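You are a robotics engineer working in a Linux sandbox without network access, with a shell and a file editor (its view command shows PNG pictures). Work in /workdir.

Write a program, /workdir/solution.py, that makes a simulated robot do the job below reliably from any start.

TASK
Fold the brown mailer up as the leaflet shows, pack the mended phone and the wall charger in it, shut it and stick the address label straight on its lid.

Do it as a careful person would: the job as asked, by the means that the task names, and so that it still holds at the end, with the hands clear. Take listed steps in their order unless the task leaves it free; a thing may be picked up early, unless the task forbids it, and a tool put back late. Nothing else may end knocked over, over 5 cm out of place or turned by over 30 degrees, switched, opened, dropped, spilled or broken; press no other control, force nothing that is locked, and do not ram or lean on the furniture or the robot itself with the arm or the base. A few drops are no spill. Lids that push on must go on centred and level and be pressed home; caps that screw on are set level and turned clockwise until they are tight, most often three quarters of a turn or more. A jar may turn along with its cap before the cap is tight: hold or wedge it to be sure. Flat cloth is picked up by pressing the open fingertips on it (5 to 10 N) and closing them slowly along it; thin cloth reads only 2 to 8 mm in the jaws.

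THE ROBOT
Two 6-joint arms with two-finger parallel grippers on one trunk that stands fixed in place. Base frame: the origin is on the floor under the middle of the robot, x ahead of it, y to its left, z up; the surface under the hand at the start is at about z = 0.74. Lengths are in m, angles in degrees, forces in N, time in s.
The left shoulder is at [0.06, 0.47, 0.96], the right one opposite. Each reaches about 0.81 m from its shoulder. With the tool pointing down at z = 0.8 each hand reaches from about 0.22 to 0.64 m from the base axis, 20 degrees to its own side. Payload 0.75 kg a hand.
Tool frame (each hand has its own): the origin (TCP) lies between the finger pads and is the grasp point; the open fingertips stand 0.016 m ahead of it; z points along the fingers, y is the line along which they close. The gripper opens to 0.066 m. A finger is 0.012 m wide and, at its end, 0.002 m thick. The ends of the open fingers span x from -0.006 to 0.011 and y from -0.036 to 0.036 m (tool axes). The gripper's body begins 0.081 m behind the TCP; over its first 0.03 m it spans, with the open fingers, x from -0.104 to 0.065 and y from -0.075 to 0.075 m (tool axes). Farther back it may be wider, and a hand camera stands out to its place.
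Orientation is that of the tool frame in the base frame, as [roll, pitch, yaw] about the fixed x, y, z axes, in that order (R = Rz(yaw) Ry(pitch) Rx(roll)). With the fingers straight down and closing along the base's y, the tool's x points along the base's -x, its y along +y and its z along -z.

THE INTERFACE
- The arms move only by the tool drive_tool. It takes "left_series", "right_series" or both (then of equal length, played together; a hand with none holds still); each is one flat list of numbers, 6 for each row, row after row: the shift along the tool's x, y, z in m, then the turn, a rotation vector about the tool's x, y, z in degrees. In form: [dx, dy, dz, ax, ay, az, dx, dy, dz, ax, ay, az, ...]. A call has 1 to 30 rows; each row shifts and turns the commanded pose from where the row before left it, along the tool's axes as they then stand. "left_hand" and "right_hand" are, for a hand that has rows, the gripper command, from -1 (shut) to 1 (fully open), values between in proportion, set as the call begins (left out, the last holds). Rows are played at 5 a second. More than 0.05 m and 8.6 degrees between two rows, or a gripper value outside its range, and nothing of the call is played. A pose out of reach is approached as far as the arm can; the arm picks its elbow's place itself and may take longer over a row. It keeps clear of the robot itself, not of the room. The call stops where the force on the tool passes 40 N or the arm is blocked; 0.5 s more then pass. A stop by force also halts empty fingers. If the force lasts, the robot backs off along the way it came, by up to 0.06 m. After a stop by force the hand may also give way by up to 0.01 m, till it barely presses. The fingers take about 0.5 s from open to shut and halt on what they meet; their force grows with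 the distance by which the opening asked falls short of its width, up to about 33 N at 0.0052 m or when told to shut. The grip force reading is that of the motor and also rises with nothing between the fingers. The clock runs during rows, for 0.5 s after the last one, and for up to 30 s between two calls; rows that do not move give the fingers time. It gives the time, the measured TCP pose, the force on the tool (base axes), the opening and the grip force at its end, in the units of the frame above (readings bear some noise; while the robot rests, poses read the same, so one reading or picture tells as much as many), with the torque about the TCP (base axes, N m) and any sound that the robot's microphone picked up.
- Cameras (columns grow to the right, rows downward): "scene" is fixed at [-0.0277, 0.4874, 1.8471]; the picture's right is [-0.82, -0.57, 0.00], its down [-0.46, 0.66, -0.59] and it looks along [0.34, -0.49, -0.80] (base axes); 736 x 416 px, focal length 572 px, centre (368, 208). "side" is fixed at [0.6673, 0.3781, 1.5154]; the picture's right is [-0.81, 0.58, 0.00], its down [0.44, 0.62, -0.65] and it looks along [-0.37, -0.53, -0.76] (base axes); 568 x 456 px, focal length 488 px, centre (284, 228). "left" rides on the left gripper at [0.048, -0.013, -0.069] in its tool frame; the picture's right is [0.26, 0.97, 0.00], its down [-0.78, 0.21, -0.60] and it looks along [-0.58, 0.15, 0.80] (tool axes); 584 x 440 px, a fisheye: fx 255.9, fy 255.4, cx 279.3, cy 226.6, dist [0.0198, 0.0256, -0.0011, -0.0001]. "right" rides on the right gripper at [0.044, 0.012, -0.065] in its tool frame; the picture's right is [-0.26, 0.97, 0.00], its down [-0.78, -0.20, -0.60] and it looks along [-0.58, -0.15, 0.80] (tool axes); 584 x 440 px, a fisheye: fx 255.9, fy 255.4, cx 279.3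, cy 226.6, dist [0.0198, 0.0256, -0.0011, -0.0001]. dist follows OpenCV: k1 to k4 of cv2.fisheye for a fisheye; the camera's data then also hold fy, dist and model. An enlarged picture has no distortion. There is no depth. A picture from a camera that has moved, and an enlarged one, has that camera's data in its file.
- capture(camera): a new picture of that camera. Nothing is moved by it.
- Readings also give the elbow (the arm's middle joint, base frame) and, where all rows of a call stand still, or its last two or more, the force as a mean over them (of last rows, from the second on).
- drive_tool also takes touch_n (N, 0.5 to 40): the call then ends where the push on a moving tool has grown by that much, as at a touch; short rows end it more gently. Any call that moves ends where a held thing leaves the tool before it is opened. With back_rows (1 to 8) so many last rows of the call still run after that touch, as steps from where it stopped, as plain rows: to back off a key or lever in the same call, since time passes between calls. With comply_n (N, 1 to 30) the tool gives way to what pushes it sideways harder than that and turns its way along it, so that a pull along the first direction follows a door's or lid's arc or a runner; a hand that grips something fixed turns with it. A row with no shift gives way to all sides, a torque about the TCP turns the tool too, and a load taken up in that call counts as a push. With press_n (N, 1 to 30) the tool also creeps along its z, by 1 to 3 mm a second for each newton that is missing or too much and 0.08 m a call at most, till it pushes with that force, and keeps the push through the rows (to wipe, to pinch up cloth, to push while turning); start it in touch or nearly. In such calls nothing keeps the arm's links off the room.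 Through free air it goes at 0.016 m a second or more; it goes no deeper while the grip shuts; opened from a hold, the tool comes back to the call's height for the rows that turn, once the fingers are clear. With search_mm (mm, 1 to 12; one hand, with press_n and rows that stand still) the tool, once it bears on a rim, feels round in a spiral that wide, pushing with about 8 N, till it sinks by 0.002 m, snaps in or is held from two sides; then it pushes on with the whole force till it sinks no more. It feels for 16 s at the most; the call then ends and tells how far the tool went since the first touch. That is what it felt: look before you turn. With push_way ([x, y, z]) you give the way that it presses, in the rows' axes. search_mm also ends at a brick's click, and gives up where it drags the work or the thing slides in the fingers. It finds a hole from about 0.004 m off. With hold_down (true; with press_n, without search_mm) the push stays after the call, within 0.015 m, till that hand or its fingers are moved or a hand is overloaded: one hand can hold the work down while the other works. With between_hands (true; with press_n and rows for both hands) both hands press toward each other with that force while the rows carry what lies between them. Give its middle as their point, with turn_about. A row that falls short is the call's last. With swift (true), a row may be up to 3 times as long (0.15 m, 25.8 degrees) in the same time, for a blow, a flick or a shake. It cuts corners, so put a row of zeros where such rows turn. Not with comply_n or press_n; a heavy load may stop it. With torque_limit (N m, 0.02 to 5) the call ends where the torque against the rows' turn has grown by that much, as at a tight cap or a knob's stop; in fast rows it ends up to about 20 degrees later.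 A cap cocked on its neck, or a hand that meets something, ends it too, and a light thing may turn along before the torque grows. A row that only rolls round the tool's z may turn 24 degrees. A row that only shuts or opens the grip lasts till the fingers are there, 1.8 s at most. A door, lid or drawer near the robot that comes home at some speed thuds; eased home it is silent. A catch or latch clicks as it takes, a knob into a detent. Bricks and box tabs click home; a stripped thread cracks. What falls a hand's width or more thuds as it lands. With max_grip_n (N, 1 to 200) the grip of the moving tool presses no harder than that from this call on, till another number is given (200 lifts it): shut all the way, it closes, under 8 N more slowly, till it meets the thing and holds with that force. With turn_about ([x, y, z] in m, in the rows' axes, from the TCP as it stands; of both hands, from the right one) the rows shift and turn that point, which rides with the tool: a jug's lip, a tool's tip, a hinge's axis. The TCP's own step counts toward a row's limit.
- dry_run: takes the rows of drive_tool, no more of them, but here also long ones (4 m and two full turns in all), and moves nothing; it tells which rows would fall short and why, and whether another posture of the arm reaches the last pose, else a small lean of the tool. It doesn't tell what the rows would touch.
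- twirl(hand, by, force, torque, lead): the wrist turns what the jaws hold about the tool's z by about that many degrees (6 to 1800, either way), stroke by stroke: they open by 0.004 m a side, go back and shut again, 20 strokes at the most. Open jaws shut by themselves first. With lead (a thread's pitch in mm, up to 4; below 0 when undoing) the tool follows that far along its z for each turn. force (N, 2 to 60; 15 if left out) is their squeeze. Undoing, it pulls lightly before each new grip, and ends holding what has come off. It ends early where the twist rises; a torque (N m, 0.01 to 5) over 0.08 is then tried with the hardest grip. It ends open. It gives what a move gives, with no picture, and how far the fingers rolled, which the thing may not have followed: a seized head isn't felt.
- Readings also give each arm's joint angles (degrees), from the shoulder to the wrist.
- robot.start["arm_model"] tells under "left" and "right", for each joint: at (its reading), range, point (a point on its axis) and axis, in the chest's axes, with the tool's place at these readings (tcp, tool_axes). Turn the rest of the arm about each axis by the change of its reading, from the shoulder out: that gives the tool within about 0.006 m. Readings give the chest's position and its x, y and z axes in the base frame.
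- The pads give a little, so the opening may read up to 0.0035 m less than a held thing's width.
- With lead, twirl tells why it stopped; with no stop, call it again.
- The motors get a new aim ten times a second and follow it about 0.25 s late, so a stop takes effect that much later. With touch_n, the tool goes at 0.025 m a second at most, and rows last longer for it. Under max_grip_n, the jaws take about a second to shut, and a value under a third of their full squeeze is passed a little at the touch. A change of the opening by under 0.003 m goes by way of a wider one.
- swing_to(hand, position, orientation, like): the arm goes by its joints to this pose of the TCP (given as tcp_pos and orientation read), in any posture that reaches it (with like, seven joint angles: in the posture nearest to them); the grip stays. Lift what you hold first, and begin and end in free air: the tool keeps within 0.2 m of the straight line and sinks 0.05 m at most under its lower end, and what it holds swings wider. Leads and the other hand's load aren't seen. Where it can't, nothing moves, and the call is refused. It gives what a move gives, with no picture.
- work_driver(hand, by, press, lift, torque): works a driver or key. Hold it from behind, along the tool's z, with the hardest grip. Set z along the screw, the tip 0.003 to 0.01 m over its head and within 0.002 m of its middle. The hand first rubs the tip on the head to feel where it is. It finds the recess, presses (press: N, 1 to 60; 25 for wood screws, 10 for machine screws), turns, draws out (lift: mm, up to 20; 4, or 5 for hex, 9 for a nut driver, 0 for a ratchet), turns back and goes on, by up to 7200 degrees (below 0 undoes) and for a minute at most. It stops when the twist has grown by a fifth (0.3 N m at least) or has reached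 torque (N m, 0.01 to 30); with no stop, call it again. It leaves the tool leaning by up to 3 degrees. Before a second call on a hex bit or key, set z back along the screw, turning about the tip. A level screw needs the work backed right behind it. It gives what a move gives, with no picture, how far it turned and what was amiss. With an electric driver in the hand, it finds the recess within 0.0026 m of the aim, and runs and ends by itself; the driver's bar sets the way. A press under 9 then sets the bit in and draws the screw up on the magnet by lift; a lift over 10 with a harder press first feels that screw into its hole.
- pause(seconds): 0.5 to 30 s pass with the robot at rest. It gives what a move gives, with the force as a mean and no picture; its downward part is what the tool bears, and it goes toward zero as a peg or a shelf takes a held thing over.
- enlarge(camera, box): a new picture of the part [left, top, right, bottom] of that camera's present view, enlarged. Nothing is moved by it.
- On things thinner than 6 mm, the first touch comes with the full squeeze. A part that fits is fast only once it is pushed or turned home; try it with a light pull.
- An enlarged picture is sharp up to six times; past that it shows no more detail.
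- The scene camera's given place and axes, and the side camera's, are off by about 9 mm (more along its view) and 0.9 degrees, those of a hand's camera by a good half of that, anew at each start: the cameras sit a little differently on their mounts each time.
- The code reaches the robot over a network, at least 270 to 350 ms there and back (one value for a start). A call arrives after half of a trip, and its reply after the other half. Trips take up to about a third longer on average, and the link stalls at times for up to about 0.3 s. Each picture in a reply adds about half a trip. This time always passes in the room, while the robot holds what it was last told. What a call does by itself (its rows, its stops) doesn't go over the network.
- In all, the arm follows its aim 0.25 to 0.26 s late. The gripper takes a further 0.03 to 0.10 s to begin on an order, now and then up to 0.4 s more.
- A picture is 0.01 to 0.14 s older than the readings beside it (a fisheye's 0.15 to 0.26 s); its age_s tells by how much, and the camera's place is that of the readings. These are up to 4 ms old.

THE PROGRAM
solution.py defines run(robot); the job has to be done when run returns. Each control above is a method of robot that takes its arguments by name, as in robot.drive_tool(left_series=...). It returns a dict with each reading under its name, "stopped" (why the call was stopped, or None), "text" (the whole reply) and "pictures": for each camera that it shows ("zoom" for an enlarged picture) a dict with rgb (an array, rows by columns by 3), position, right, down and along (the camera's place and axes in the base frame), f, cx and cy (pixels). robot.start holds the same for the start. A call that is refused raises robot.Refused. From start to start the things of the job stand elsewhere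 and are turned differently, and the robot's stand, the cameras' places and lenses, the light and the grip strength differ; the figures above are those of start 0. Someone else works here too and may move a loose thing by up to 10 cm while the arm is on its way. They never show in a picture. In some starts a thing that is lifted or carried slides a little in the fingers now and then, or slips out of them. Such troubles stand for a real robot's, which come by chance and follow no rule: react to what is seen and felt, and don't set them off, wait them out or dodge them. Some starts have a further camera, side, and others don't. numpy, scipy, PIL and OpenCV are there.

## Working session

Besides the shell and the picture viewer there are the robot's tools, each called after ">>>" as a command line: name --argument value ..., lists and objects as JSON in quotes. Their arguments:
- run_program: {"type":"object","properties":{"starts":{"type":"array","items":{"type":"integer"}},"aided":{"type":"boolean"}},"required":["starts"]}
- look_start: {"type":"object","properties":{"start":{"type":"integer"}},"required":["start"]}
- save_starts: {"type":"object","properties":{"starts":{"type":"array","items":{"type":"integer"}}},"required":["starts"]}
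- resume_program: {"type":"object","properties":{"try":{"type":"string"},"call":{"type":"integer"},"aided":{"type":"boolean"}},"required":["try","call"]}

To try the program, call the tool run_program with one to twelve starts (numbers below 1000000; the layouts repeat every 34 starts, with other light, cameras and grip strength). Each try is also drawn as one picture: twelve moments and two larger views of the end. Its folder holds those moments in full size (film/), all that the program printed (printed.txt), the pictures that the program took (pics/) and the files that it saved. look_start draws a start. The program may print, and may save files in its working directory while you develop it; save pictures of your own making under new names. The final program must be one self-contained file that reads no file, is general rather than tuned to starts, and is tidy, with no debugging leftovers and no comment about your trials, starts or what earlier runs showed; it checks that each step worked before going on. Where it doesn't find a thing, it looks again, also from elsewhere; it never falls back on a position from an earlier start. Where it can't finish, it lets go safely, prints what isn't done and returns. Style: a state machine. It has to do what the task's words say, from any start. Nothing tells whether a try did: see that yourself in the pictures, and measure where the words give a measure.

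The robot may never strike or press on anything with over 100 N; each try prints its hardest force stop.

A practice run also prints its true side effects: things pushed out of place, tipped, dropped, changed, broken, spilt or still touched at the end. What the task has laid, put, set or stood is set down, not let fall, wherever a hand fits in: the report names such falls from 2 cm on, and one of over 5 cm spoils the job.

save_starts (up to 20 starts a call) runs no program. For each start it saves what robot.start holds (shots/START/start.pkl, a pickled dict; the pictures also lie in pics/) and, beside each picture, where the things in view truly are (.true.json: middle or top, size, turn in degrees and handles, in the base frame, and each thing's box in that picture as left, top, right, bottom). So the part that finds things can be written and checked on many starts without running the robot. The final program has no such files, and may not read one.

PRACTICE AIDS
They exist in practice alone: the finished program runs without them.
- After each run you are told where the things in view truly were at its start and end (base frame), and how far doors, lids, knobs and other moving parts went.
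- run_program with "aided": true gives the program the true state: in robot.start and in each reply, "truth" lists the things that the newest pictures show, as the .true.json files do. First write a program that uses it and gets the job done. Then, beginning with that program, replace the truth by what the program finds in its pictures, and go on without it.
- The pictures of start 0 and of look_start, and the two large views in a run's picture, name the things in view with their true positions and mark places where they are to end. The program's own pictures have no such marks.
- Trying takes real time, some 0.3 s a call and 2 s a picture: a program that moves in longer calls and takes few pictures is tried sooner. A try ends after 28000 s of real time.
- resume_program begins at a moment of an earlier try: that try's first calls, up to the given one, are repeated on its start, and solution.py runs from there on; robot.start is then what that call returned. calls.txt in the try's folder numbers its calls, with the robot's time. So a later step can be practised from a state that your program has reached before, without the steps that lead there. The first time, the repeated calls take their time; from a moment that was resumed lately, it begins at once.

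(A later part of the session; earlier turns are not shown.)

```bash
cd /workdir; cat src/shape.py src/card.py src/room.py src/eyes.py
```

```text
# ---------------------------------------------------------------- the gripper's shape

def block(x, y, back):
    return [(-1, 0, 0, -x[0]), (1, 0, 0, x[1]), (0, -1, 0, -y[0]), (0, 1, 0, y[1]), (0, 0, 1, -back[0]), (0, 0, -1, back[1])]


def solid(planes):
    planes = np.array(planes, float)
    return planes / np.linalg.norm(planes[:, :3], axis=1)[:, None] * [1, 1, 1, 0.001]


FINGER = solid(block((-23, 30), (0, 27), (0, 87)) + [(0, 1, .47, 2), (1, 0, .35, 5), (-1, 0, .35, 5)])
PALM_BLOCKS = [((-23, 30), (-77, 77), (87, 110)), ((-116, -68), (-24, 24), (107, 150)), ((33, 60), (-35, 35), (82, 110)),
               ((-70, 36), (-36, 36), (110, 240))]
PALM = [solid(block(*b)) for b in PALM_BLOCKS]


def lattice(*spans, step):
    """Points on the faces of a block."""
    X = grid(*[np.linspace(a, b, int(np.ceil((b - a) / step)) + 1) for a, b in spans])
    return X[((X == X.min(0)) | (X == X.max(0))).any(1)]


STAND_FRONT, STAND_TOP = 0.18, 0.862     # the robot keeps its hands ahead of the one or above the other
STAND_BALLS = grid([0.11, 0.145], np.arange(-0.6, 0.6, 0.025), [0.828], [0.03], [0])
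PALM_POINTS = np.vstack([lattice(*b, step=20) for b in PALM_BLOCKS]) * [.001, .001, -.001]
FINGER_POINTS = np.array([(x * min(5 + .35 * d, 26), y * min(2 + .47 * d, 27), -d)
                          for d in (4, 16, 28, 40, 52, 64, 76) for x in (-1, 1) for y in (0, 1)]) / 1000
FINGERTIPS = np.array([[0, 0.035, 0], [0, -0.035, 0]])


def hand_points(T, gap):
    finger = FINGER_POINTS + [0, gap / 2, 0]
    return apply(T, np.vstack([finger, finger * [1, -1, 1], PALM_POINTS]))


def hand_distance(T, gap, X, fingers=True):
    """Roughly how far each point is from a gripper at pose T."""
    L = apply(inv(T), X)
    parts = [(L, part) for part in PALM]
    if fingers:
        parts.append((np.column_stack([L[:, 0], np.abs(L[:, 1]) - gap / 2, L[:, 2]]), FINGER))
    return np.min([(Y @ part[:, :3].T - part[:, 3]).max(1) for Y, part in parts], axis=0)

# ---------------------------------------------------------------- the mailer
# Its frame lies under the middle of its floor: u to the right, v to the back, z up.

CARD = 0.0026
WALLS = {'back': 1, 'front': -1}
HEEL = np.array([0, 0.0515, 0])
Panel = namedtuple('Panel', 'parent pivot axis outline')


def panel(parent, pivot, axis, outline):
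    outline = np.array(outline) / 1000
    if cv2.contourArea(np.float32(outline), True) < 0:
        outline = outline[::-1]
    return Panel(parent, np.array([*np.divide(pivot, 1000), CARD / 2]), np.array([*axis, 0.]), outline)


def cut_blank():
    """The panels as they lie flat (mm), each with the crease that joins it to its parent."""
    whole = lambda half: half + [(-u, v) for u, v in half[::-1]]
    panels = {
        'floor': panel(None, (0, 0), (1, 0), whole([(88.3, -51.5), (88.3, 51.5)])),
        'front': panel('floor', (0, -51.5), (-1, 0), whole(
            [(0.01, -100.3), (5.1, -101.7), (8.8, -105.4), (10.2, -110.4), (85, -110.4), (85, -51.5)])),
        'back': panel('floor', (0, 51.5), (1, 0), whole([(85, 51.5), (85, 110.6)])),
        'lid': panel('back', (0, 110.6), (1, 0), whole([(77, 110.6), (77, 210.2)])),
        'tuck': panel('lid', (0, 210.2), (1, 0), whole(
            [(72.1, 210.2), (72.1, 240.7), (70.5, 249), (65.7, 256.3), (58.5, 261), (50, 262.7)]))}
    ear = [(85, 107.8), (107.7, 106.7), (131.5, 92.7), (131.5, 59.2), (127.3, 55), (85, 54.5)]
    flaps = (
        ('outer', 'floor', 88.3, [(88.3, -51.5), (93, -52.8), (147.3, -52.8), (147.3, 52.8), (93, 52.8), (88.3, 51.5)]),
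        ('top', '{} outer', 147.3, [(147.3, -48.6), (154.1, -48.6), (154.1, 48.6), (147.3, 48.6)]),
        ('inner', '{} top', 154.1, [(154.1, -48.6), (209.6, -45.5), (209.6, -9.1), (212.6, -7), (212.6, 7), (209.6, 9.1),
                                    (209.6, 45.5), (154.1, 48.6)]),
        ('front ear', 'front', 85, [(u, -v) for u, v in ear]),
        ('back ear', 'back', 85, ear),
        ('wing', 'lid', 77, [(77, 203.3), (126.3, 186.2), (126.3, 155), (115, 136.7), (101.5, 122.7), (91.5, 117), (77, 113.7)]))
    for side, sign in SIGN.items():
        for name, parent, crease, outline in flaps:
            panels[f'{side} {name}'] = panel(parent.format(side), (sign * crease, 0), (0, -sign), [(sign * u, v) for u, v in outline])
    return panels


PANELS = cut_blank()
NAMES = list(PANELS)
CREASES = NAMES[1:]
SLOTS = [np.array([(s * 78.8, -10.9), (s * 78.8, 10.9), (s * 83.4, 10.9), (s * 83.4, -10.9)][::s]) / 1000 for s in (-1, 1)]


def carries(crease, name):
    return name is not None and (name == crease or carries(crease, PANELS[name].parent))


def panel_poses(folds):
    """Where each panel is, in the mailer's frame, when the creases are folded by these angles.

    The floor's angle is that by which it is tipped up about the back crease."""
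    R = rot([-np.radians(folds.get('floor', 0.)), 0, 0])
    poses = {'floor': pose(HEEL - R @ HEEL, R)}
    for name in CREASES:
        p = PANELS[name]
        R = rot(p.axis * np.radians(folds.get(name, 0.)))
        poses[name] = poses[p.parent] @ pose(p.pivot - R @ p.pivot, R)
    return poses


def along_outline(outline, step):
    """Points along a polygon, and the outward direction at each."""
    points, outward = [], []
    for a, b in zip(outline, np.roll(outline, -1, 0)):
        n = int(round(np.linalg.norm(b - a) / step))
        points += [a + (b - a) * (k + 0.5) / n for k in range(n)]
        outward += [unit(b - a)[::-1] * [1, -1]] * n
    return np.array(points), np.array(outward)


def rim_samples():
    """Points round all panels: the panel, the place, the outward direction and the crease (0 at a cut edge)."""
    rows = []
    for k, (name, own) in enumerate(PANELS.items()):
        joins = [c for c in CREASES if name in (c, PANELS[c].parent)]
        for outline in [own.outline] + SLOTS * (name == 'floor'):
            for xy, out in zip(*along_outline(outline, 0.005)):
                on = [c for c in joins if abs((xy - PANELS[c].pivot[:2]) @ PANELS[c].axis[1::-1]) < 1e-4]
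                rows.append([k, *xy, 0, *out, 0, NAMES.index(on[0]) if on else 0])
    rows = np.array(rows)
    return rows[:, 0].astype(int), rows[:, 1:4], rows[:, 4:7], rows[:, 7].astype(int)


RIM_PANEL, RIM, RIM_OUT, RIM_CREASE = rim_samples()
BOUNDS = np.array([((p.outline.max(0) + p.outline.min(0)) / 2, np.ptp(p.outline, axis=0) / 2) for p in PANELS.values()])
CARRIES = np.array([[carries(c, name) for c in NAMES] for name in NAMES])
OUTLINES = {name: np.insert(along_outline(p.outline, 0.005)[0], 2, CARD / 2, 1) for name, p in PANELS.items()}


def inside(outline, xy):
    a, b, x, y = outline.T, np.roll(outline, -1, 0).T, xy[:, :1], xy[:, 1:2]
    return (((a[1] > y) != (b[1] > y)) & (x < a[0] + (y - a[1]) * (b[0] - a[0]) / (b[1] - a[1] + 1e-12))).sum(1) % 2 == 1


def panel_fill(name):
    outline = PANELS[name].outline
    xy = grid(*[np.arange(a + 0.006, b, 0.012) for a, b in zip(outline.min(0), outline.max(0))])
    xy = np.vstack([xy[inside(outline, xy)], RIM[RIM_PANEL == NAMES.index(name), :2][::2]])
    return np.column_stack([xy, np.full(len(xy), CARD / 2)])


FILL = {name: panel_fill(name) for name in NAMES}


def card_points(box, folds):
    return np.vstack([apply(box @ T, FILL[name]) for name, T in panel_poses(folds).items()])


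def edges_in_view(folds, eye):
    """The edges that an eye sees: points, outward directions, directions along them, panels, and the points of the outline."""
    frames = np.array(list(panel_poses(folds).values()))
    eyes = np.einsum('kji,kj->ki', frames[:, :3, :3], eye - frames[:, :3, 3])
    faces = CARD * (eyes[:, 2] > CARD / 2)
    R = frames[RIM_PANEL, :3, :3]
    X = np.einsum('nij,nj->ni', R, RIM + faces[RIM_PANEL, None] * UP) + frames[RIM_PANEL, :3, 3]
    far = np.linalg.norm(eye - X, axis=1)
    bent = np.array([True] + [abs(folds.get(c, 0)) > 45 for c in CREASES])
    seen = ((np.abs(eyes[RIM_PANEL, 2]) > 0.12 * far) | (RIM_CREASE == 0)) & bent[RIM_CREASE]
    L = X @ frames[:, :3, :3] - np.einsum('kj,kji->ki', frames[:, :3, 3], frames[:, :3, :3])[:, None]
    t = (faces[:, None] - L[..., 2]) / (eyes[:, 2:] - L[..., 2] + 1e-12)
    hits = L[..., :2] + t[..., None] * (eyes[:, None, :2] - L[..., :2])
    near = (t * far > 0.001) & (t < 1) & (np.abs(hits - BOUNDS[:, None, 0]) < BOUNDS[:, None, 1]).all(2)
    for k in np.flatnonzero(near.any(1)):
        behind = np.flatnonzero(seen & near[k] & (RIM_PANEL != k))
        seen[behind[inside(PANELS[NAMES[k]].outline, hits[k, behind])]] = False
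    out = np.einsum('nij,nj->ni', R[seen], RIM_OUT[seen])
    X, normal, panels = X[seen], R[seen, :, 2], RIM_PANEL[seen]
    thickness = (CARD - 2 * faces[panels]) * (np.sum(out * (eye - X), 1) > 0) * (RIM_CREASE[seen] == 0)
    return X, out, np.cross(out, normal), panels, X + thickness[:, None] * normal

# ---------------------------------------------------------------- the room on the table

SIZES = {'phone': np.array([0.112, 0.049, 0.016]), 'charger': np.array([0.086, 0.035, 0.018]),
         'label': np.array([0.052, 0.074, 0.075]), 'feeder': np.array([0.12, 0.118, 0.075])}
CELL = 0.004
MAP_X, MAP_Y, MAP_Z = np.arange(0.06, 0.9, CELL), np.arange(-0.64, 0.64, CELL), np.arange(CELL / 2, 0.32, CELL)


def signed_distance(solid):
    outer, inner = (cv2.distanceTransform(np.uint8(cells), cv2.DIST_L2, cv2.DIST_MASK_PRECISE) for cells in (~solid, solid))
    return (outer - inner + solid - np.float32(0.5)).clip(-12, 12) * np.float32(CELL)


def distance_field(heights):
    """How far each place over the map is from what stands there, up to a few centimetres."""
    level = np.dstack([signed_distance(heights > z) for z in MAP_Z])
    field = level.copy()
    for k in range(1, 12):
        np.minimum(field[..., k:], np.hypot(level[..., :-k].clip(0), np.float32((k - 0.5) * CELL)), out=field[..., k:])
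    return field


def within(T, distance):
    """The map's cells round a pose."""
    return np.hypot(MAP_X[:, None] - T[0, 3], MAP_Y - T[1, 3]) < distance


def look_up(field, X):
    first = MAP_X[0], MAP_Y[0], TABLE + MAP_Z[0]
    return field[tuple(np.int16(np.rint((X[..., i] - float(first[i])) / CELL)).clip(0, n - 1) for i, n in enumerate(field.shape))]


def block_distance(T, size, X):
    """How far points are from a block that stands on the table at pose T."""
    d = np.abs(apply(inv(T), X) - size * UP / 2) - size / 2
    return np.linalg.norm(d.clip(0), axis=-1) + d.max(-1).clip(max=0)


def open_cells(table, heights):
    """The table without what is both tall and broad."""
    return table & ~ndimage.binary_opening(heights > 0.07, iterations=7)


class Room:
    """The table's outline, the heights of what stands on it for good, and the loose things."""

    def __init__(self, table, heights, things):
        self.table, self.things = signed_distance(~table), {}
        for name, T in things.items():
            self.note(name, T)
        cells = grid(MAP_X, MAP_Y, [TABLE])
        loose = np.min([block_distance(T, SIZES[name], cells) for name, T in self.things.items()], axis=0) < 0.018
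        heights = ndimage.grey_opening(np.where(loose.reshape(table.shape), 0, heights), 2)
        self.field, self.open = distance_field(heights), open_cells(table, heights)

    def note(self, name, T):
        """Keep the place of a loose thing; the feeder stands under its label."""
        T = self.things[name] = on_table(*where(T))
        if name == 'label':
            self.things['feeder'] = T @ pose([0, 0.045, 0])
        return T

    def around(self, name, distance):
        """The cells near a loose thing's last place at which it may be now."""
        return within(self.things[name], distance) & (self.open | (name == 'label'))

    def support(self, X):
        """How far points are from the table's edge, on its inner side."""
        return look_up(self.table, X)

    def clearance(self, X, but=()):
        d = look_up(self.field, X)
        for name, T in self.things.items():
            if name not in but:
                near = (np.abs(X[..., 0] - T[0, 3]) < 0.12) & (np.abs(X[..., 1] - T[1, 3]) < 0.12)
                d[near] = np.minimum(d[near], block_distance(T, SIZES[name], X[near]))
        return d


def carried(frames, X):
    """The points X as each of many frames carries them."""
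    return np.float32(X) @ np.float32(frames[:, :3, :3]).transpose(0, 2, 1) + np.float32(frames[:, None, :3, 3])


def frames_at(places):
    frames = np.tile(pose([0, 0, TABLE]), (len(places), 1, 1))
    frames[:, :2, 3], frames[:, :3, :3] = places[:, :2], Rotation.from_euler('z', places[:, 2:], degrees=True).as_matrix()
    return frames

# ---------------------------------------------------------------- pictures

def camera_pose(data):
    return pose(data['position'], squared_up(np.column_stack([data['right'], data['down'], data['along']])))


RING = np.column_stack([cosd(np.arange(0, 360, 45)), sind(np.arange(0, 360, 45))])
Colours = namedtuple('Colours', 'red blue warmth card bluish clear')


def colours(values):
    """What a picture's layers say at some of its pixels."""
    red, blue, clear = (np.float32(values[..., i]) for i in (0, 2, 3))
    warmth = (red - blue) / (red + blue + 20)
    return Colours(red, blue, warmth, (warmth > 0.13) & (red > 40), (warmth < -0.2) & (blue > 55), clear > 252)


class Picture:
    """A picture, the pose of its camera, and where in it card, bare table and the robot are."""

    def __init__(self, data, T, balls):
        self.T, self.balls, self.likeness = T, balls, {}
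        self.f, self.centre = np.array([data['f'], data.get('fy', data['f'])]), np.array([data['cx'], data['cy']]) - 0.5
        self.dist = np.array(data['dist']) if data.get('model') == 'fisheye' else None
        self.layers = cv2.cvtColor(cv2.GaussianBlur(np.uint8(data['rgb']), (7, 7), 0.8), cv2.COLOR_RGB2RGBA)
        c = colours(self.layers)
        self.level = np.median(c.blue[c.bluish]) if c.bluish.mean() > 0.01 else 180
        self.table = np.uint8(c.bluish & (c.blue > 0.55 * self.level))
        self.mask_robot(np.uint8((c.card & (c.red > 60)) | (c.bluish & (c.blue > 0.42 * self.level)) | (self.white() > 0.33)))
        self.layers[..., 3] = 255 * self.clear
        self.small = np.int8(self.kind()[::2, ::2])

    def white(self, least=0.3, full=1.):
        """How white each pixel is, between two shares of the table's brightness."""
        grey = np.clip(2 - np.abs(colours(self.layers).warmth) / 0.14, 0, 1)
        return np.float32(np.clip((self.layers[..., :3].min(2) / np.float32(self.level) - least) / (full - least), 0, 1) * grey)

    def kind(self):
        """1 where card shows, -1 where the table does."""
        c = colours(self.layers)
        return (np.float32(c.card) - c.bluish) * c.clear

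    def mask_robot(self, plain):
        """free: where the robot cannot be; clear: that, and where else something plainly shows."""
        self.free = np.ones(plain.shape, np.uint8)
        C = apply(inv(self.T), self.balls[:, :3])
        far = np.linalg.norm(C, axis=1)
        shown = (C[:, 2] > 0.3 * far) & (far > 1.3 * self.balls[:, 3])
        size = self.balls[:, 3] * self.f[0] / (far if self.dist is not None else np.maximum(C[:, 2], 0.01))
        centres, size, fingers = self.pixels(self.balls[shown, :3]), size[shown], self.balls[shown, 4]
        for px, r in zip(centres, size):
            cv2.circle(self.free, (int(px[0]), int(px[1])), int(r) + 1, 0, -1)
        for finger in set(fingers) - {0}:
            rims = centres[fingers == finger, None] + size[fingers == finger, None, None] * RING
            cv2.fillConvexPoly(self.free, cv2.convexHull(np.int32(rims.reshape(-1, 2))), 0)
        self.clear = self.free | cv2.erode(cv2.morphologyEx(plain, cv2.MORPH_CLOSE, np.ones((9, 9))), np.ones((3, 3)))
        if self.dist is not None:
            rows, columns = np.indices(self.clear.shape)
            rim = np.hypot(columns - self.centre[0], rows - self.centre[1]) > 1.06 * self.f[0]
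            self.clear[rim] = self.free[rim] = 0

    def mask_mailer(self, box, folds, spot):
        """Leave out where panels stand between the camera and a spot."""
        for name, T in panel_poses(folds).items():
            if np.prod(apply(inv(box @ T), [self.T[:3, 3], spot])[:, 2]) < 0:
                for mask in (self.free, self.clear):
                    cv2.fillPoly(mask, [np.int32(self.pixels(apply(box @ T, OUTLINES[name])).clip(-999, 2000))], 0)
        return self

    def pixels(self, X):
        C = (X - self.T[:3, 3]) @ self.T[:3, :3]
        if self.dist is None:
            return C[..., :2] / np.maximum(C[..., 2:], 1e-3) * self.f + self.centre
        r = np.linalg.norm(C[..., :2], axis=-1, keepdims=True) + 1e-9
        angle = np.minimum(np.arctan2(r, C[..., 2:]), 1.6)
        return C[..., :2] / r * angle * np.polyval([*self.dist[::-1], 1], angle ** 2) * self.f + self.centre

    def read(self, image, px):
        """An image's values at these pixels; zero outside it."""
        flat = np.float32(px).reshape(-1, 2)
        padded = np.vstack([flat, np.zeros((1000 - len(flat) % 1000, 2), np.float32)]).reshape(-1, 1000, 2)
        values = np.float32(cv2.remap(image, padded, None, cv2.INTER_LINEAR))
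        return values.reshape(-1, *image.shape[2:])[:len(flat)].reshape(px.shape[:-1] + image.shape[2:])

    def at(self, image, X):
        px = self.pixels(X)
        return (self.read(image, px).T * self.read(self.clear, px).T).T


def from_above(pictures, images, height):
    """The images of all pictures as a map of the plane at this height, and how many show each place."""
    X = grid(MAP_X, MAP_Y, [TABLE + height])
    total = sum(p.at(image, X) for p, image in zip(pictures, images))
    count = sum(p.at(p.clear, X) for p in pictures)
    return [np.float32(v).reshape(len(MAP_X), len(MAP_Y)) for v in (total / np.maximum(count, 1), count)]


def best_matches(layers, yaws, allowed=True, most=1):
    """Where on the maps their templates (points with weights) fit best: scores and poses, well apart."""
    scores = np.zeros((len(yaws), len(MAP_X), len(MAP_Y)), np.float32)
    for score, yaw in zip(scores, yaws):
        for chart, points, weights in layers:
            cells = np.round(points[:, :2] @ rot([0, 0, np.radians(yaw)])[:2, :2].T / CELL).astype(int)
            half = np.abs(cells).max()
            kernel = np.zeros((2 * half + 1,) * 2, np.float32)
            np.add.at(kernel, tuple((cells + half).T), weights)
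            score += cv2.filter2D(np.float32(chart), -1, kernel, borderType=cv2.BORDER_CONSTANT)
    best, matches = np.where(allowed, scores.max(0), -9), []
    for _ in range(most):
        i, j = np.unravel_index(best.argmax(), best.shape)
        matches.append((best[i, j], on_table(MAP_X[i], MAP_Y[j], yaws[scores[:, i, j].argmax()])))
        best[within(matches[-1][1], 0.04)] = -9
    return matches


def find_blank(pictures):
    """Roughly where the flat blank lies: card within its outline, table round it."""
    chart, _ = from_above(pictures, map(Picture.kind, pictures), CARD)
    card = card_points(np.eye(4), {})
    ring = (RIM + 0.016 * RIM_OUT)[RIM_CREASE == 0]
    ring = ring[~np.any([inside(p.outline, ring) for p in PANELS.values()], axis=0)]
    layers = [(chart, card, 0.5 / len(card)), (chart, ring, -0.5 / len(ring))]
    yaw = where(best_matches(layers, range(-180, 180, 6))[0][1])[2]
    return best_matches(layers, yaw + np.arange(-4, 5))[0]


def relief(pictures, box):
    """The table's outline, and the heights of what stands on it: space through which table or blank shows is empty."""
    panels = [apply(box, np.insert(along_outline(p.outline, 0.002)[0], 2, CARD, 1)) for p in PANELS.values()]
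    masks = []
    for p in pictures:
        blank = np.zeros(p.clear.shape, np.uint8)
        for outline in panels:
            cv2.fillPoly(blank, [np.int32(p.pixels(outline).clip(-999, 2000))], 1)
        c = colours(p.layers)
        masks.append(p.table | cv2.dilate(blank, np.ones((5, 5))) * ((c.warmth > -0.3) & (c.red > 45)))
    cells, shape = grid(MAP_X, MAP_Y, [TABLE]), (len(MAP_X), len(MAP_Y))
    parts = ndimage.label(ndimage.binary_opening((sum(p.at(p.table, cells) for p in pictures) > 1.5).reshape(shape), iterations=3))[0]
    main = np.bincount(parts[parts > 0]) > 0.15 * np.bincount(parts[parts > 0]).max()
    table = cv2.fillPoly(np.zeros(shape, np.uint8), [cv2.convexHull(np.int32(np.argwhere(main[parts])[:, ::-1]))], 1) > 0
    heights, taken = np.zeros(len(cells)), np.flatnonzero(ndimage.binary_erosion(table, iterations=7))
    for z in np.r_[0.004, np.arange(0.01, 0.1, 0.01), np.arange(0.1, 0.33, 0.025)]:
        taken = taken[sum(p.at(mask, cells[taken] + z * UP) for p, mask in zip(pictures, masks)) < 1.5]
        heights[taken] = z + 0.004
    return table, heights.reshape(shape)


Edges = namedtuple('Edges', 'X normal target panel strength')


def match_edges(picture, box, folds, reach):
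    """The mailer's edges in view: points, their normals in the picture, where the picture has them, panels, and how plainly.

    An edge is where lit card ends, where the blue table begins, or where lit card begins beyond a shaded panel."""
    X, out, along, panels, outline = edges_in_view(folds, apply(inv(box), picture.T[:3, 3]))
    px, outward, ahead, rim = picture.pixels(apply(box, np.array([X, X + 1e-4 * out, X + 1e-4 * along, outline])))
    normal = (ahead - px)[:, ::-1] * [1, -1]
    normal *= (np.sign(np.sum(normal * (outward - px), 1)) / (np.linalg.norm(normal, axis=1) + 1e-12))[:, None]
    beside = colours(picture.read(picture.layers, np.array([px - 5 * normal, px + 5 * normal])))
    shown = beside.clear.all(0) & (beside.card | beside.bluish).any(0)
    X, px, rim, normal, panels = X[shown], px[shown], rim[shown], normal[shown], panels[shown]
    steps = np.arange(-reach - 5, reach + 6)
    face, beyond = (colours(picture.read(picture.layers, p[:, None] + steps[:, None] * normal[:, None])) for p in (px, rim))
    at = lambda values, k: values[:, 5 + k:2 * reach + 6 + k]
    red, warmth, cool = face.red, face.warmth, beyond.blue - beyond.red
    drop = (at(red, -1) - at(red, 1)) / (np.maximum(at(red, -2), at(red, 2)) + 25)
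    lit = lambda k: np.clip(np.minimum(at(warmth, 3 * k), at(warmth, 5 * k)) / 0.08 - 1, 0, 1) * (at(red, 3 * k) > 45)
    rise = (at(cool, 1) - at(cool, -1)) / (np.abs(at(cool, 3)) + 60)
    slopes = np.array([drop, rise, -drop])
    score = np.minimum(slopes, 0.2) * (slopes > 0.05) * [
        lit(-1), 0.9 * (at(beyond.warmth, 3) < -0.22) * (at(beyond.warmth, -3) > -0.17), 0.7 * lit(1) * (at(warmth, -3) > -0.17)]
    score *= (slopes >= np.roll(slopes, 1, 2)) & (slopes >= np.roll(slopes, -1, 2)) & at(face.clear, -5) & at(face.clear, 5)
    score[..., [0, -1]] = 0
    n = np.arange(len(X))
    kind, k = np.divmod(np.hstack(score * np.exp(-0.5 * (steps[5:-5] / reach) ** 2)).argmax(1), 2 * reach + 1)
    a, b, c = (slopes[kind, n, (k + i).clip(0, 2 * reach)] for i in (-1, 0, 1))
    shift = k - reach + 0.5 * (a - c) / np.minimum(a - 2 * b + c, -1e-6)
    return Edges(apply(box, X), normal, px + shift.clip(-reach, reach)[:, None] * normal, panels, score[kind, n, k] / 0.2)


def edge_errors(picture, X, normal, target):
    """How many pixels each point is from its edge, and how that changes as the point moves."""
    px = picture.pixels(X)
    slope = np.column_stack([np.sum((picture.pixels(X + 1e-5 * e) - px) * normal, 1) / 1e-5 for e in np.eye(3)])
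    return np.sum((px - target) * normal, 1), slope


def turn_to_blank(picture, box):
    """Turn a picture's camera, coarsely, to where the blank's outline has card inside and table outside."""
    X, out, *_ = edges_in_view({}, apply(inv(box), picture.T[:3, 3]))
    width = 0.03 * np.linalg.norm(apply(box, X) - picture.T[:3, 3], axis=1)[:, None]
    sides = apply(box, np.array([X - width * out, X + width * out])[:, ::4])
    kind, start = cv2.GaussianBlur(picture.kind(), (0, 0), 3), picture.T

    def score(turn):
        picture.T = start @ pose(R=rot(turn))
        inner, outer = picture.read(kind, picture.pixels(sides))
        return np.minimum(inner, -outer).clip(0).sum()
    span = np.arange(-9, 9.1, 1.5)
    score(max(np.radians(grid(span, span, [-5, 0, 5])), key=score))


def fit_to_blank(picture, box, reaches):
    """Move a picture's camera till the blank's edges fit. Gives the fit's weight matrix and how many points fit."""
    start, prior = picture.T, np.diag(np.repeat([0.02, 0.1], 3) ** -2.)
    for reach in reaches:
        edges = match_edges(picture, box, {}, reach)
        X, normal, target = (values[edges.strength > 0] for values in edges[:3])
        for k in range(5):
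            error, slope = edge_errors(picture, X, normal, target)
            slope = slope @ picture.T[:3, :3]
            J = -np.hstack([slope, np.cross(apply(inv(picture.T), X), slope)])
            weight = (1 + (error / max(0.5, reach / (3 + 1.5 * k))) ** 2) ** -2 / max(1, reach / 4) ** 2
            H = J.T @ (J * weight[:, None]) + prior
            picture.T = picture.T @ nudge(-np.linalg.solve(H, J.T @ (weight * error) + prior @ deviation(start, picture.T)))
    return H, np.sum(np.abs(error) < 1)
```

```bash
cd /workdir; cat src/track.py src/things.py src/bench.py
```

```text
# ---------------------------------------------------------------- following the mailer

RANGES = {'front': (0, 112), 'back': (0, 100), 'lid': (-70, 96), 'tuck': (-10, 120), 'outer': (0, 96), 'ear': (-45, 120), 'wing': (-10, 120)}
SIDE_SHAPES = ((0, 0, 0), (52, 38, 70), (90, 90, 90))   # flat, sprung open and locked: outer wall, top and inner wall
CHAIN = ('outer', 'top', 'inner')
ROLLED = (*CHAIN, 'front ear', 'back ear')
ANGLES = slice(3, 3 + len(NAMES))


def locked(folds):
    """The creases that rolled sides keep as they are."""
    rolled = [s for s in SIDES if min(folds[f'{s} outer'], folds[f'{s} inner']) > 80]
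    return [f'{s} {part}' for s in rolled for part in ROLLED] + ['front', 'back'] * bool(rolled)


class Fit:
    """A guess at the mailer's place and folds and at the cameras' poses, held against pictures.

    x: the place (m, m, degrees), the angles and a correction for each camera; doubt: how far x may be from its start."""

    def __init__(self, pictures, box, folds, near):
        cameras = [np.repeat([0.0006, 0.002], 3) * (1 if near is None else 0.5 if p.name == near else 2) for p in pictures]
        angles = [0.7 if folds[name] == 0 or name in locked(folds) and name not in WALLS else 6 for name in NAMES]
        self.pictures, self.doubt = pictures, np.r_[0.01, 0.01, 4, angles, np.ravel(cameras)]
        self.scales = [p.f[0] / 1000 / max(0.13, apart(p.T, box)[0]) for p in pictures]
        self.x = self.start = np.r_[where(box), [folds[name] for name in NAMES], np.zeros(6 * len(pictures))]

    def but(self, changes):
        other = copy.copy(self)
        other.x, other.start, other.doubt = self.x.copy(), self.start.copy(), self.doubt.copy()
        for name, value in changes.items():
            k = slice(3) if name == 'place' else 3 + NAMES.index(name)
            other.x[k] = other.start[k] = value
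            other.doubt[k] = self.doubt[k] if name == 'place' else 8 if value else 0.7
        return other

    @property
    def box(self):
        return on_table(*self.x[:3])

    @property
    def folds(self):
        return dict(zip(NAMES, self.x[ANGLES].tolist()))

    def views(self):
        """Each picture with its camera where this guess has it, and its pixels per millimetre at the mailer."""
        for p, d, scale in zip(self.pictures, self.x[ANGLES.stop:].reshape(-1, 6), self.scales):
            view = copy.copy(p)
            view.T = p.T @ nudge(d)
            yield view, scale

    def refined(self, *reaches):
        """The guess moved till its edges lie on those of the pictures, sought within these millimetres."""
        fit = copy.copy(self)
        for reach in reaches:
            J, error, scale, weight = fit.misfit(reach)
            step = np.zeros(len(fit.x))
            for k in range(5):
                w = weight * (1 + ((error + J @ step) / np.maximum(1, scale / (1.5 + k))) ** 2) ** -2 / np.maximum(2, scale / 1.5) ** 2
                H = J.T @ (J * w[:, None]) + np.diag(fit.doubt ** -2.)
                step = -np.linalg.solve(H, J.T @ (w * error) + (fit.x - fit.start) / fit.doubt ** 2)
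            fit.x = fit.x + step
        return fit

    def misfit(self, reach):
        """For each edge point found: how its error changes with x, that error, the pixels searched and its weight."""
        box, folds, parts = self.box, self.folds, []
        frames = box @ np.array(list(panel_poses(folds).values()))
        hinges = np.array([(apply(T, p.pivot), T[:3, :3] @ p.axis) for T, p in zip(frames, PANELS.values())])
        hinges[0] = apply(box, HEEL), -box[:3, 0]
        for i, (view, scale) in enumerate(self.views()):
            pixels = int(np.clip(reach * scale, 3, 20))
            edges = match_edges(view, box, folds, pixels)
            X, normal, target, panel, strength = (values[edges.strength > 0] for values in edges)
            error, slope = edge_errors(view, X, normal, target)
            turns = np.radians(np.cross(X, slope) @ hinges[:, 1].T - slope @ np.cross(hinges[:, 1], hinges[:, 0]).T)
            J = np.zeros((len(X), len(self.x)))
            J[:, :2], J[:, 2] = slope[:, :2], np.radians(np.cross(X - box[:3, 3], slope)[:, 2])
            J[:, ANGLES] = turns * CARRIES[panel]
            slope = slope @ view.T[:3, :3]
            J[:, ANGLES.stop + 6 * i:][:, :6] = -np.hstack([slope, np.cross(apply(inv(view.T), X), slope)])
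            parts.append((J, error, np.full(len(X), pixels), strength))
        return map(np.concatenate, zip(*parts))

    def edges(self, reach=1.5):
        """For each panel, how many of its edge points are in view, and how many of them are found."""
        counts = np.zeros((2, len(NAMES)))
        for view, scale in self.views():
            edges = match_edges(view, self.box, self.folds, int(np.clip(reach * scale + 1, 3, 20)))
            counts += [np.bincount(edges.panel, weights, len(NAMES)) for weights in (None, np.minimum(1.5 * edges.strength, 1))]
        return counts

    def areas(self):
        """For each panel, how many square centimetres of it the pictures show as bare table, and how many as card."""
        outlines, areas = [apply(self.box @ T, OUTLINES[name]) for name, T in panel_poses(self.folds).items()], np.zeros((2, len(NAMES)))
        for view, scale in self.views():
            drawn, middles = np.zeros(view.small.shape, np.uint8), apply(inv(view.T), [X.mean(0) for X in outlines])
            for k in np.argsort(-np.linalg.norm(middles, axis=1)):
                if middles[k, 2] > 0:
                    cv2.fillPoly(drawn, [np.int32(view.pixels(outlines[k]).clip(-999, 2000) * 4)], int(k) + 1, shift=3)
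            areas += [np.bincount(drawn[sign * view.small > 0.5], None, len(NAMES) + 1)[1:] / (5 * scale) ** 2 for sign in (-1, 1)]
        return areas

    def cover(self):
        return self.areas().sum(1) @ [-2.5, 1.2]

    def score(self, reach=1.5):
        return self.edges(reach).sum(1) @ [-0.4, 1] + self.cover()

    def borne_out(self, crease='floor', few=10):
        """The share of edge points that are found on what a crease carries; it is low also where only few are in view."""
        shown, found = self.edges()[:, CARRIES[:, NAMES.index(crease)]].sum(1)
        return found / (shown + few)

    def others(self, crease):
        """Guesses with other angles of one crease."""
        guesses = [self.but({crease: a}) for a in np.arange(*RANGES[crease.split()[-1]], 6 if crease in ('back', 'lid') else 9)]
        if crease == 'back':
            return [g.but({'floor': 0}) for g in guesses] + [self.but({'back': a, 'floor': a}) for a in (16, 22, 28, 34, 40)]
        if crease.endswith('outer'):
            return guesses + [self.but({crease.replace('outer', part): a for part, a in zip(CHAIN, shape)}) for shape in SIDE_SHAPES]
        return guesses

    def scanned(self, crease, named):
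        """The best guess over all angles of one crease. A crease that was not expected to change needs plainer proof."""
        guesses, k = self.others(crease), 3 + NAMES.index(crease)
        scores = np.array([g.score(3) for g in guesses])
        peaks = np.flatnonzero(scores == ndimage.maximum_filter1d(scores, 3))
        rivals = [guesses[i].refined(6, 3, 2) for i in peaks[np.argsort(-scores[peaks])[:2]]]
        rivals = [g for g in rivals if named or g.borne_out(crease) > 0.55]
        return max([self] + rivals, key=lambda g: g.score() - (6 if named else 16) * min(1, abs(g.x[k] - self.x[k]) / 15))

    def mended(self, creases):
        """The guess with the named creases scanned, and those whose panels the pictures speak against."""
        fit = self
        for k, crease in enumerate(NAMES):
            if crease.split()[-1] in RANGES and (crease.endswith('outer') or crease not in locked(fit.folds)):
                shown, found, bare, covered = np.vstack([fit.edges(), fit.areas()])[:, CARRIES[:, k]].sum(1)
                if crease in creases or found + 3 < 0.7 * shown or bare > 0.1 * covered + 2:
                    fit = fit.scanned(crease, crease in creases)
        return fit

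    def searched(self):
        """Guesses moved to where, within a wide range, this shape covers card and no table."""
        round_about = lambda fit, step, n, turns: [fit.but({'place': fit.x[:3] + d}) for d in grid(*[step * np.arange(-n, n + 1)] * 2, turns)]
        for fit in sorted(round_about(self, 0.035, 3, (-20, 0, 20)), key=Fit.cover)[-3:]:
            for step, turn in ((0.014, 7), (0.007, 3), (0.005, 2)):
                fit = max(round_about(fit, step, 1, (-turn, 0, turn)), key=Fit.cover)
            yield fit


def track(pictures, box, folds, creases, near):
    """The fit of the mailer to the pictures; the named creases may have any angle, and the near hand's picture counts most."""
    starts = [Fit(pictures, box, folds, near)]
    if 10 < folds['back'] < 50:
        starts = [starts[0].but({'floor': a}) for a in (0, folds['back'])]
    best = lambda guesses: max(guesses, key=Fit.score)
    fit = best(start.refined(10, 7, 4, 3, 2) for start in starts)
    if fit.borne_out() < 0.6:
        fit = best([fit] + [guess.refined(10, 7, 4, 3, 2) for start in starts for guess in start.searched()])
    return fit.mended(creases).refined(2)

# ---------------------------------------------------------------- finding the phone, the charger and the label

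TOPS = {'phone': (0.107, 0.045), 'charger': (0.05, 0.033), 'label': (0.052, 0.074)}
BORDERS = {name: [np.insert(v, 2, 0, 1) for v in along_outline(np.multiply(size, [(-.5, -.5), (.5, -.5), (.5, .5), (-.5, .5)]), 0.004)]
           for name, size in TOPS.items()}
SLIDES = np.eye(6)[[0, 1, 5]] * [1, 1, 1, 1, 1, 22]     # ways to shift and turn a face, each by about as much
DROOP = np.array([[0, 0, 0.6, 22, 0, 0]])                # a held label's turn about its near end
PLAIN = 0.3                                             # the least contrast of a thing that is there


def likeness(picture, name):
    """For each pixel, how much it looks like a thing, up to 255: the phone is dull grey, the others are white."""
    if name not in picture.likeness:
        white, warmth = picture.white(), colours(picture.layers).warmth
        dull = np.min([(warmth + 0.3) / 0.15, (0.2 - warmth) / 0.07, 4 * (1 - white)], axis=0)
        picture.likeness[name] = np.uint8(255 * {'phone': dull, 'charger': picture.white(0.25, 0.6), 'label': white}[name].clip(0, 1))
    return picture.likeness[name]


def contrast(pictures, name, frames, width):
    """For each frame of a thing's top face and each point of its border: how much more like the thing it is inside than outside,
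    and how well the pictures show that point."""
    X, out = BORDERS[name]
    total, count = 0, 0
    for picture in pictures:
        eye = apply(inv(frames[0]), picture.T[:3, 3])
        low = (name == 'charger') * (np.sum((eye - X) * out, 1) > 0) * (0.002 - SIZES[name][2])
        px = np.array([picture.pixels(carried(frames, X + low[:, None] * UP + w * width * out)) for w in (-1, -0.35, 0.35, 1)])
        sharpness = min(1, picture.f[0] / np.linalg.norm(eye) / 1500) * (eye[2] > 0.2 * np.linalg.norm(eye))
        shown = picture.read(picture.clear, px).min(0) * sharpness ** 2
        total, count = total + shown * np.tensordot([1, 1, -1, -1], picture.read(likeness(picture, name), px), 1) / 510, count + shown
    return total, count


def fit_face(pictures, name, T, ways=SLIDES):
    """The pose near T at which a thing's top face fits the pictures best, and its contrast, for which the weaker sides count most."""
    moves = grid(*[(0, -1, 1)] * len(ways)) @ ways
    for step in (0.005, 0.005, 0.003, 0.003, 0.002, 0.001, 0.001, 0.0005, 0.0005):
        frames = T @ np.array([nudge(step * move) for move in moves])
        total, count = contrast(pictures, name, frames, 0.001 + 1.6 * step)
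        T = frames[np.argmax(total.sum(1) / (count.sum(1) + 1))]
    total, count = (np.bincount(np.unique(BORDERS[name][1].round(), axis=0, return_inverse=True)[1].ravel(), values[0])
                    for values in contrast(pictures, name, T[None], 0.004))
    return T, np.sort(total / (count + 0.3)) @ [0.35, 0.35, 0.15, 0.15]


def top_of(name, T):
    return raised(T, 1000 * SIZES[name][2])


def top_points(name, T, share=1.):
    return apply(top_of(name, T), share * BORDERS[name][0])


def plainest(finds):
    return max(finds, key=lambda found: found[1])


def seek(pictures, name, allowed, floor=0.):
    """The pose at which the pictures show a thing's top face best, among the map's allowed cells, and its contrast."""
    height = SIZES[name][2] + floor
    charted = lambda like: from_above(pictures, (likeness(p, like) / np.float32(255) for p in pictures), height)
    chart, count = charted(name)
    X, out = BORDERS[name]
    face, ring = np.vstack([X * 0.85, X * 0.45]), X + 0.009 * out
    layers = [(chart, face, 1 / len(face)), (chart + 0.4 * (count < 0.5), ring, -1 / len(ring))]
    if name == 'label':
        feeder = grid((-0.044, -0.036, 0.036, 0.044), np.arange(0, 0.08, 0.008), [0])
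        layers.append((charted('phone')[0], feeder, 0.4 / len(feeder)))
    places = best_matches(layers, range(-180, 180 * (name == 'label'), 10), allowed, 3)
    turns = (0, 60, 120) if name == 'charger' else (0,)
    starts = [on_table(*where(T) + [0, 0, turn], height) for _, T in places for turn in turns]
    return plainest(fit_face(pictures, name, T) for T in starts)

# ---------------------------------------------------------------- moving about the bench

class Bench(Hands):
    """Both hands, with what is known of the mailer and of the things round it."""

    def __init__(self, robot):
        super().__init__(robot)
        self.box, self.folds, self.room, self.holder = on_table(0.3, 0, -90), dict.fromkeys(NAMES, 0.), None, None

    def obstacles(self, side):
        other = self.arm[OTHER[side]]
        return np.vstack([hand_points(other.T, other.gap), card_points(self.box, self.folds)])

    def spare(self, T, gap, X, load):
        """The least distance of a hand and its load from the points X, the table, the robot's stand and the things about."""
        P = hand_points(T, gap)
        near = X[np.abs(X - apply(T, [0, 0, -0.08])).max(1) < 0.2]
        distances = [P[:, 2] - TABLE, np.maximum(P[:, 0] - STAND_FRONT, P[:, 2] - STAND_TOP), hand_distance(T, gap, near)]
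        if self.room:
            distances.append(self.room.clearance(P))
        if load:
            distances.append(block_distance(T @ load[0], load[1], near))
        return np.concatenate(distances).min()

    def parking(self, side, like=None, beside=None):
        """A pose beside the mailer, and beside the place it is to go to, from which the hand's camera sees it."""
        y = -SIGN[side] * max(-SIGN[side] * T[1, 3] for T in (self.box, self.box if beside is None else beside))
        T = on_table(0.3, np.clip(y, -0.12, 0.06), -90) @ hand(side, [220, 70, 200], (40, 12), -95)
        T[:3, 3] += np.clip(-SIGN[side] * (y - T[1, 3]) + 0.22, 0, 0.1) * np.array([0, -SIGN[side], 0.7])
        return T if like is None else pose(T[:3, 3], axes(T[:3, 2], like[:3, 1]))

    def routes(self, side, A, B):
        """Poses to go by from A to B: first plain ones, then ever more roundabout ones."""
        over = lambda T, h: raised(T, max(0, h - (T[2, 3] - TABLE) * 1000))
        yield []
        for h in (60, 110, 160):
            yield [over(A, h), over(B, h)]
        for h, back in grid([0, 110, 160], [0, 50]):
            yield [over(backed(A, back), h), self.parking(side, A), self.parking(side, B), over(backed(B, back), h)]
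        chance = np.random.default_rng(0)
        for k in range(150):
            out, into = (raised(backed(T, chance.uniform(0, 90)), chance.uniform(0, 30 + k)) for T in (A, B))
            middle = between(out, into, chance.uniform())
            middle[:3, 3] += chance.uniform([-0.12, -0.12, 0], [0.08, 0.12, 0.14])
            yield [out, middle, into]

    def travel(self, side, T, gap=None):
        """Take a hand to a pose by a way that is clear, and set its opening."""
        arm = self.arm[side]
        gap = arm.grip if gap is None else gap
        A, goal = arm.goal, arm.posture(T)
        if goal is None:
            raise Trouble(f'the {side} hand cannot reach {np.round(T[:3, 3], 3)}')
        X = self.obstacles(side)
        spare = lambda P: self.spare(P, max(gap, arm.gap), X, arm.load)
        ends = [(spare(E), E) for E in (A, T)]
        best, most = None, -0.012
        for k, route in enumerate(self.routes(side, A, T)):
            stops = [arm.aim] + [arm.posture(P) for P in route] + [goal]
            if any(q is None for q in stops):
                continue
            path, least = [], 1
            for a, b in zip(stops, stops[1:]):
                n = max(np.abs(b - a).max() / 0.13, apart(arm.true(a), arm.true(b))[0] / 0.03)
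                path += list(np.linspace(a, b, int(np.ceil(n)) + 1)[1:])
            for P in map(arm.true, path):
                least = min(least, spare(P) - min(0.02, *(e + 0.15 * apart(P, E)[0] for e, E in ends)))
                if least < most:
                    break
            else:
                best, most = path or [goal], least
            if most > -0.001 - 1e-4 * k:
                break
        if k > 9: print('route',k,round(most*1000))  #dev
        if best is None:
            raise Trouble(f'the {side} hand finds no clear way to {np.round(T[:3, 3], 3)}')
        self.lead({side: best}, {side: gap}, {side: np.zeros(3)}, free=True, wait=1)

    def park(self, *sides, beside=None):
        for side in sides:
            T = self.parking(side, beside=beside)
            if np.divide(apart(self.arm[side].goal, T), (0.03, 5)).max() > 1:
                self.travel(side, T)

    def work(self, side, poses, push=None, gap=None, **options):
        """Lead a hand through poses in the mailer's frame; push is a force in that frame, mirrored for the left hand."""
        force = None if push is None else {side: self.box[:3, :3] @ np.multiply(push, [SIGN[side], 1, 1])}
        self.go({side: [self.box @ T for T in poses]}, force=force, grip=None if gap is None else {side: gap}, **options)

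    def bear_down(self, force, *sides):
        self.go({}, force={s: -force * UP for s in sides}, wait=1)

    def relax(self, *sides):
        """Stop pushing, so that the hands stay where they are."""
        for s in sides:
            self.arm[s].trim = np.zeros(6)
        self.lead({s: [self.arm[s].q] for s in sides}, force={s: np.zeros(3) for s in sides}, sliding=True)

    def lift_off(self, *sides):
        self.relax(*sides)
        self.go({s: [raised(self.arm[s].goal, h) for h in (5, 25)] for s in sides}, step=0.012)

    def back_off(self, side, height=0.09):
        """Draw a hand back along its fingers till their tips are at this height."""
        arm = self.arm[side]
        T = arm.goal
        far = np.clip((TABLE + height - T[2, 3]) / -T[2, 2] * 1000, 20, 110)
        ends = [raised(backed(T, f * far), (f - 1) * far * T[2, 2]) for f in (1, 0.6, 0.3, 0)]
        self.go({side: next((end for end in ends if arm.solve(end) is not None and arm.ease(end[None])[0] > 0), raised(T, 25))}, sliding=True)
```

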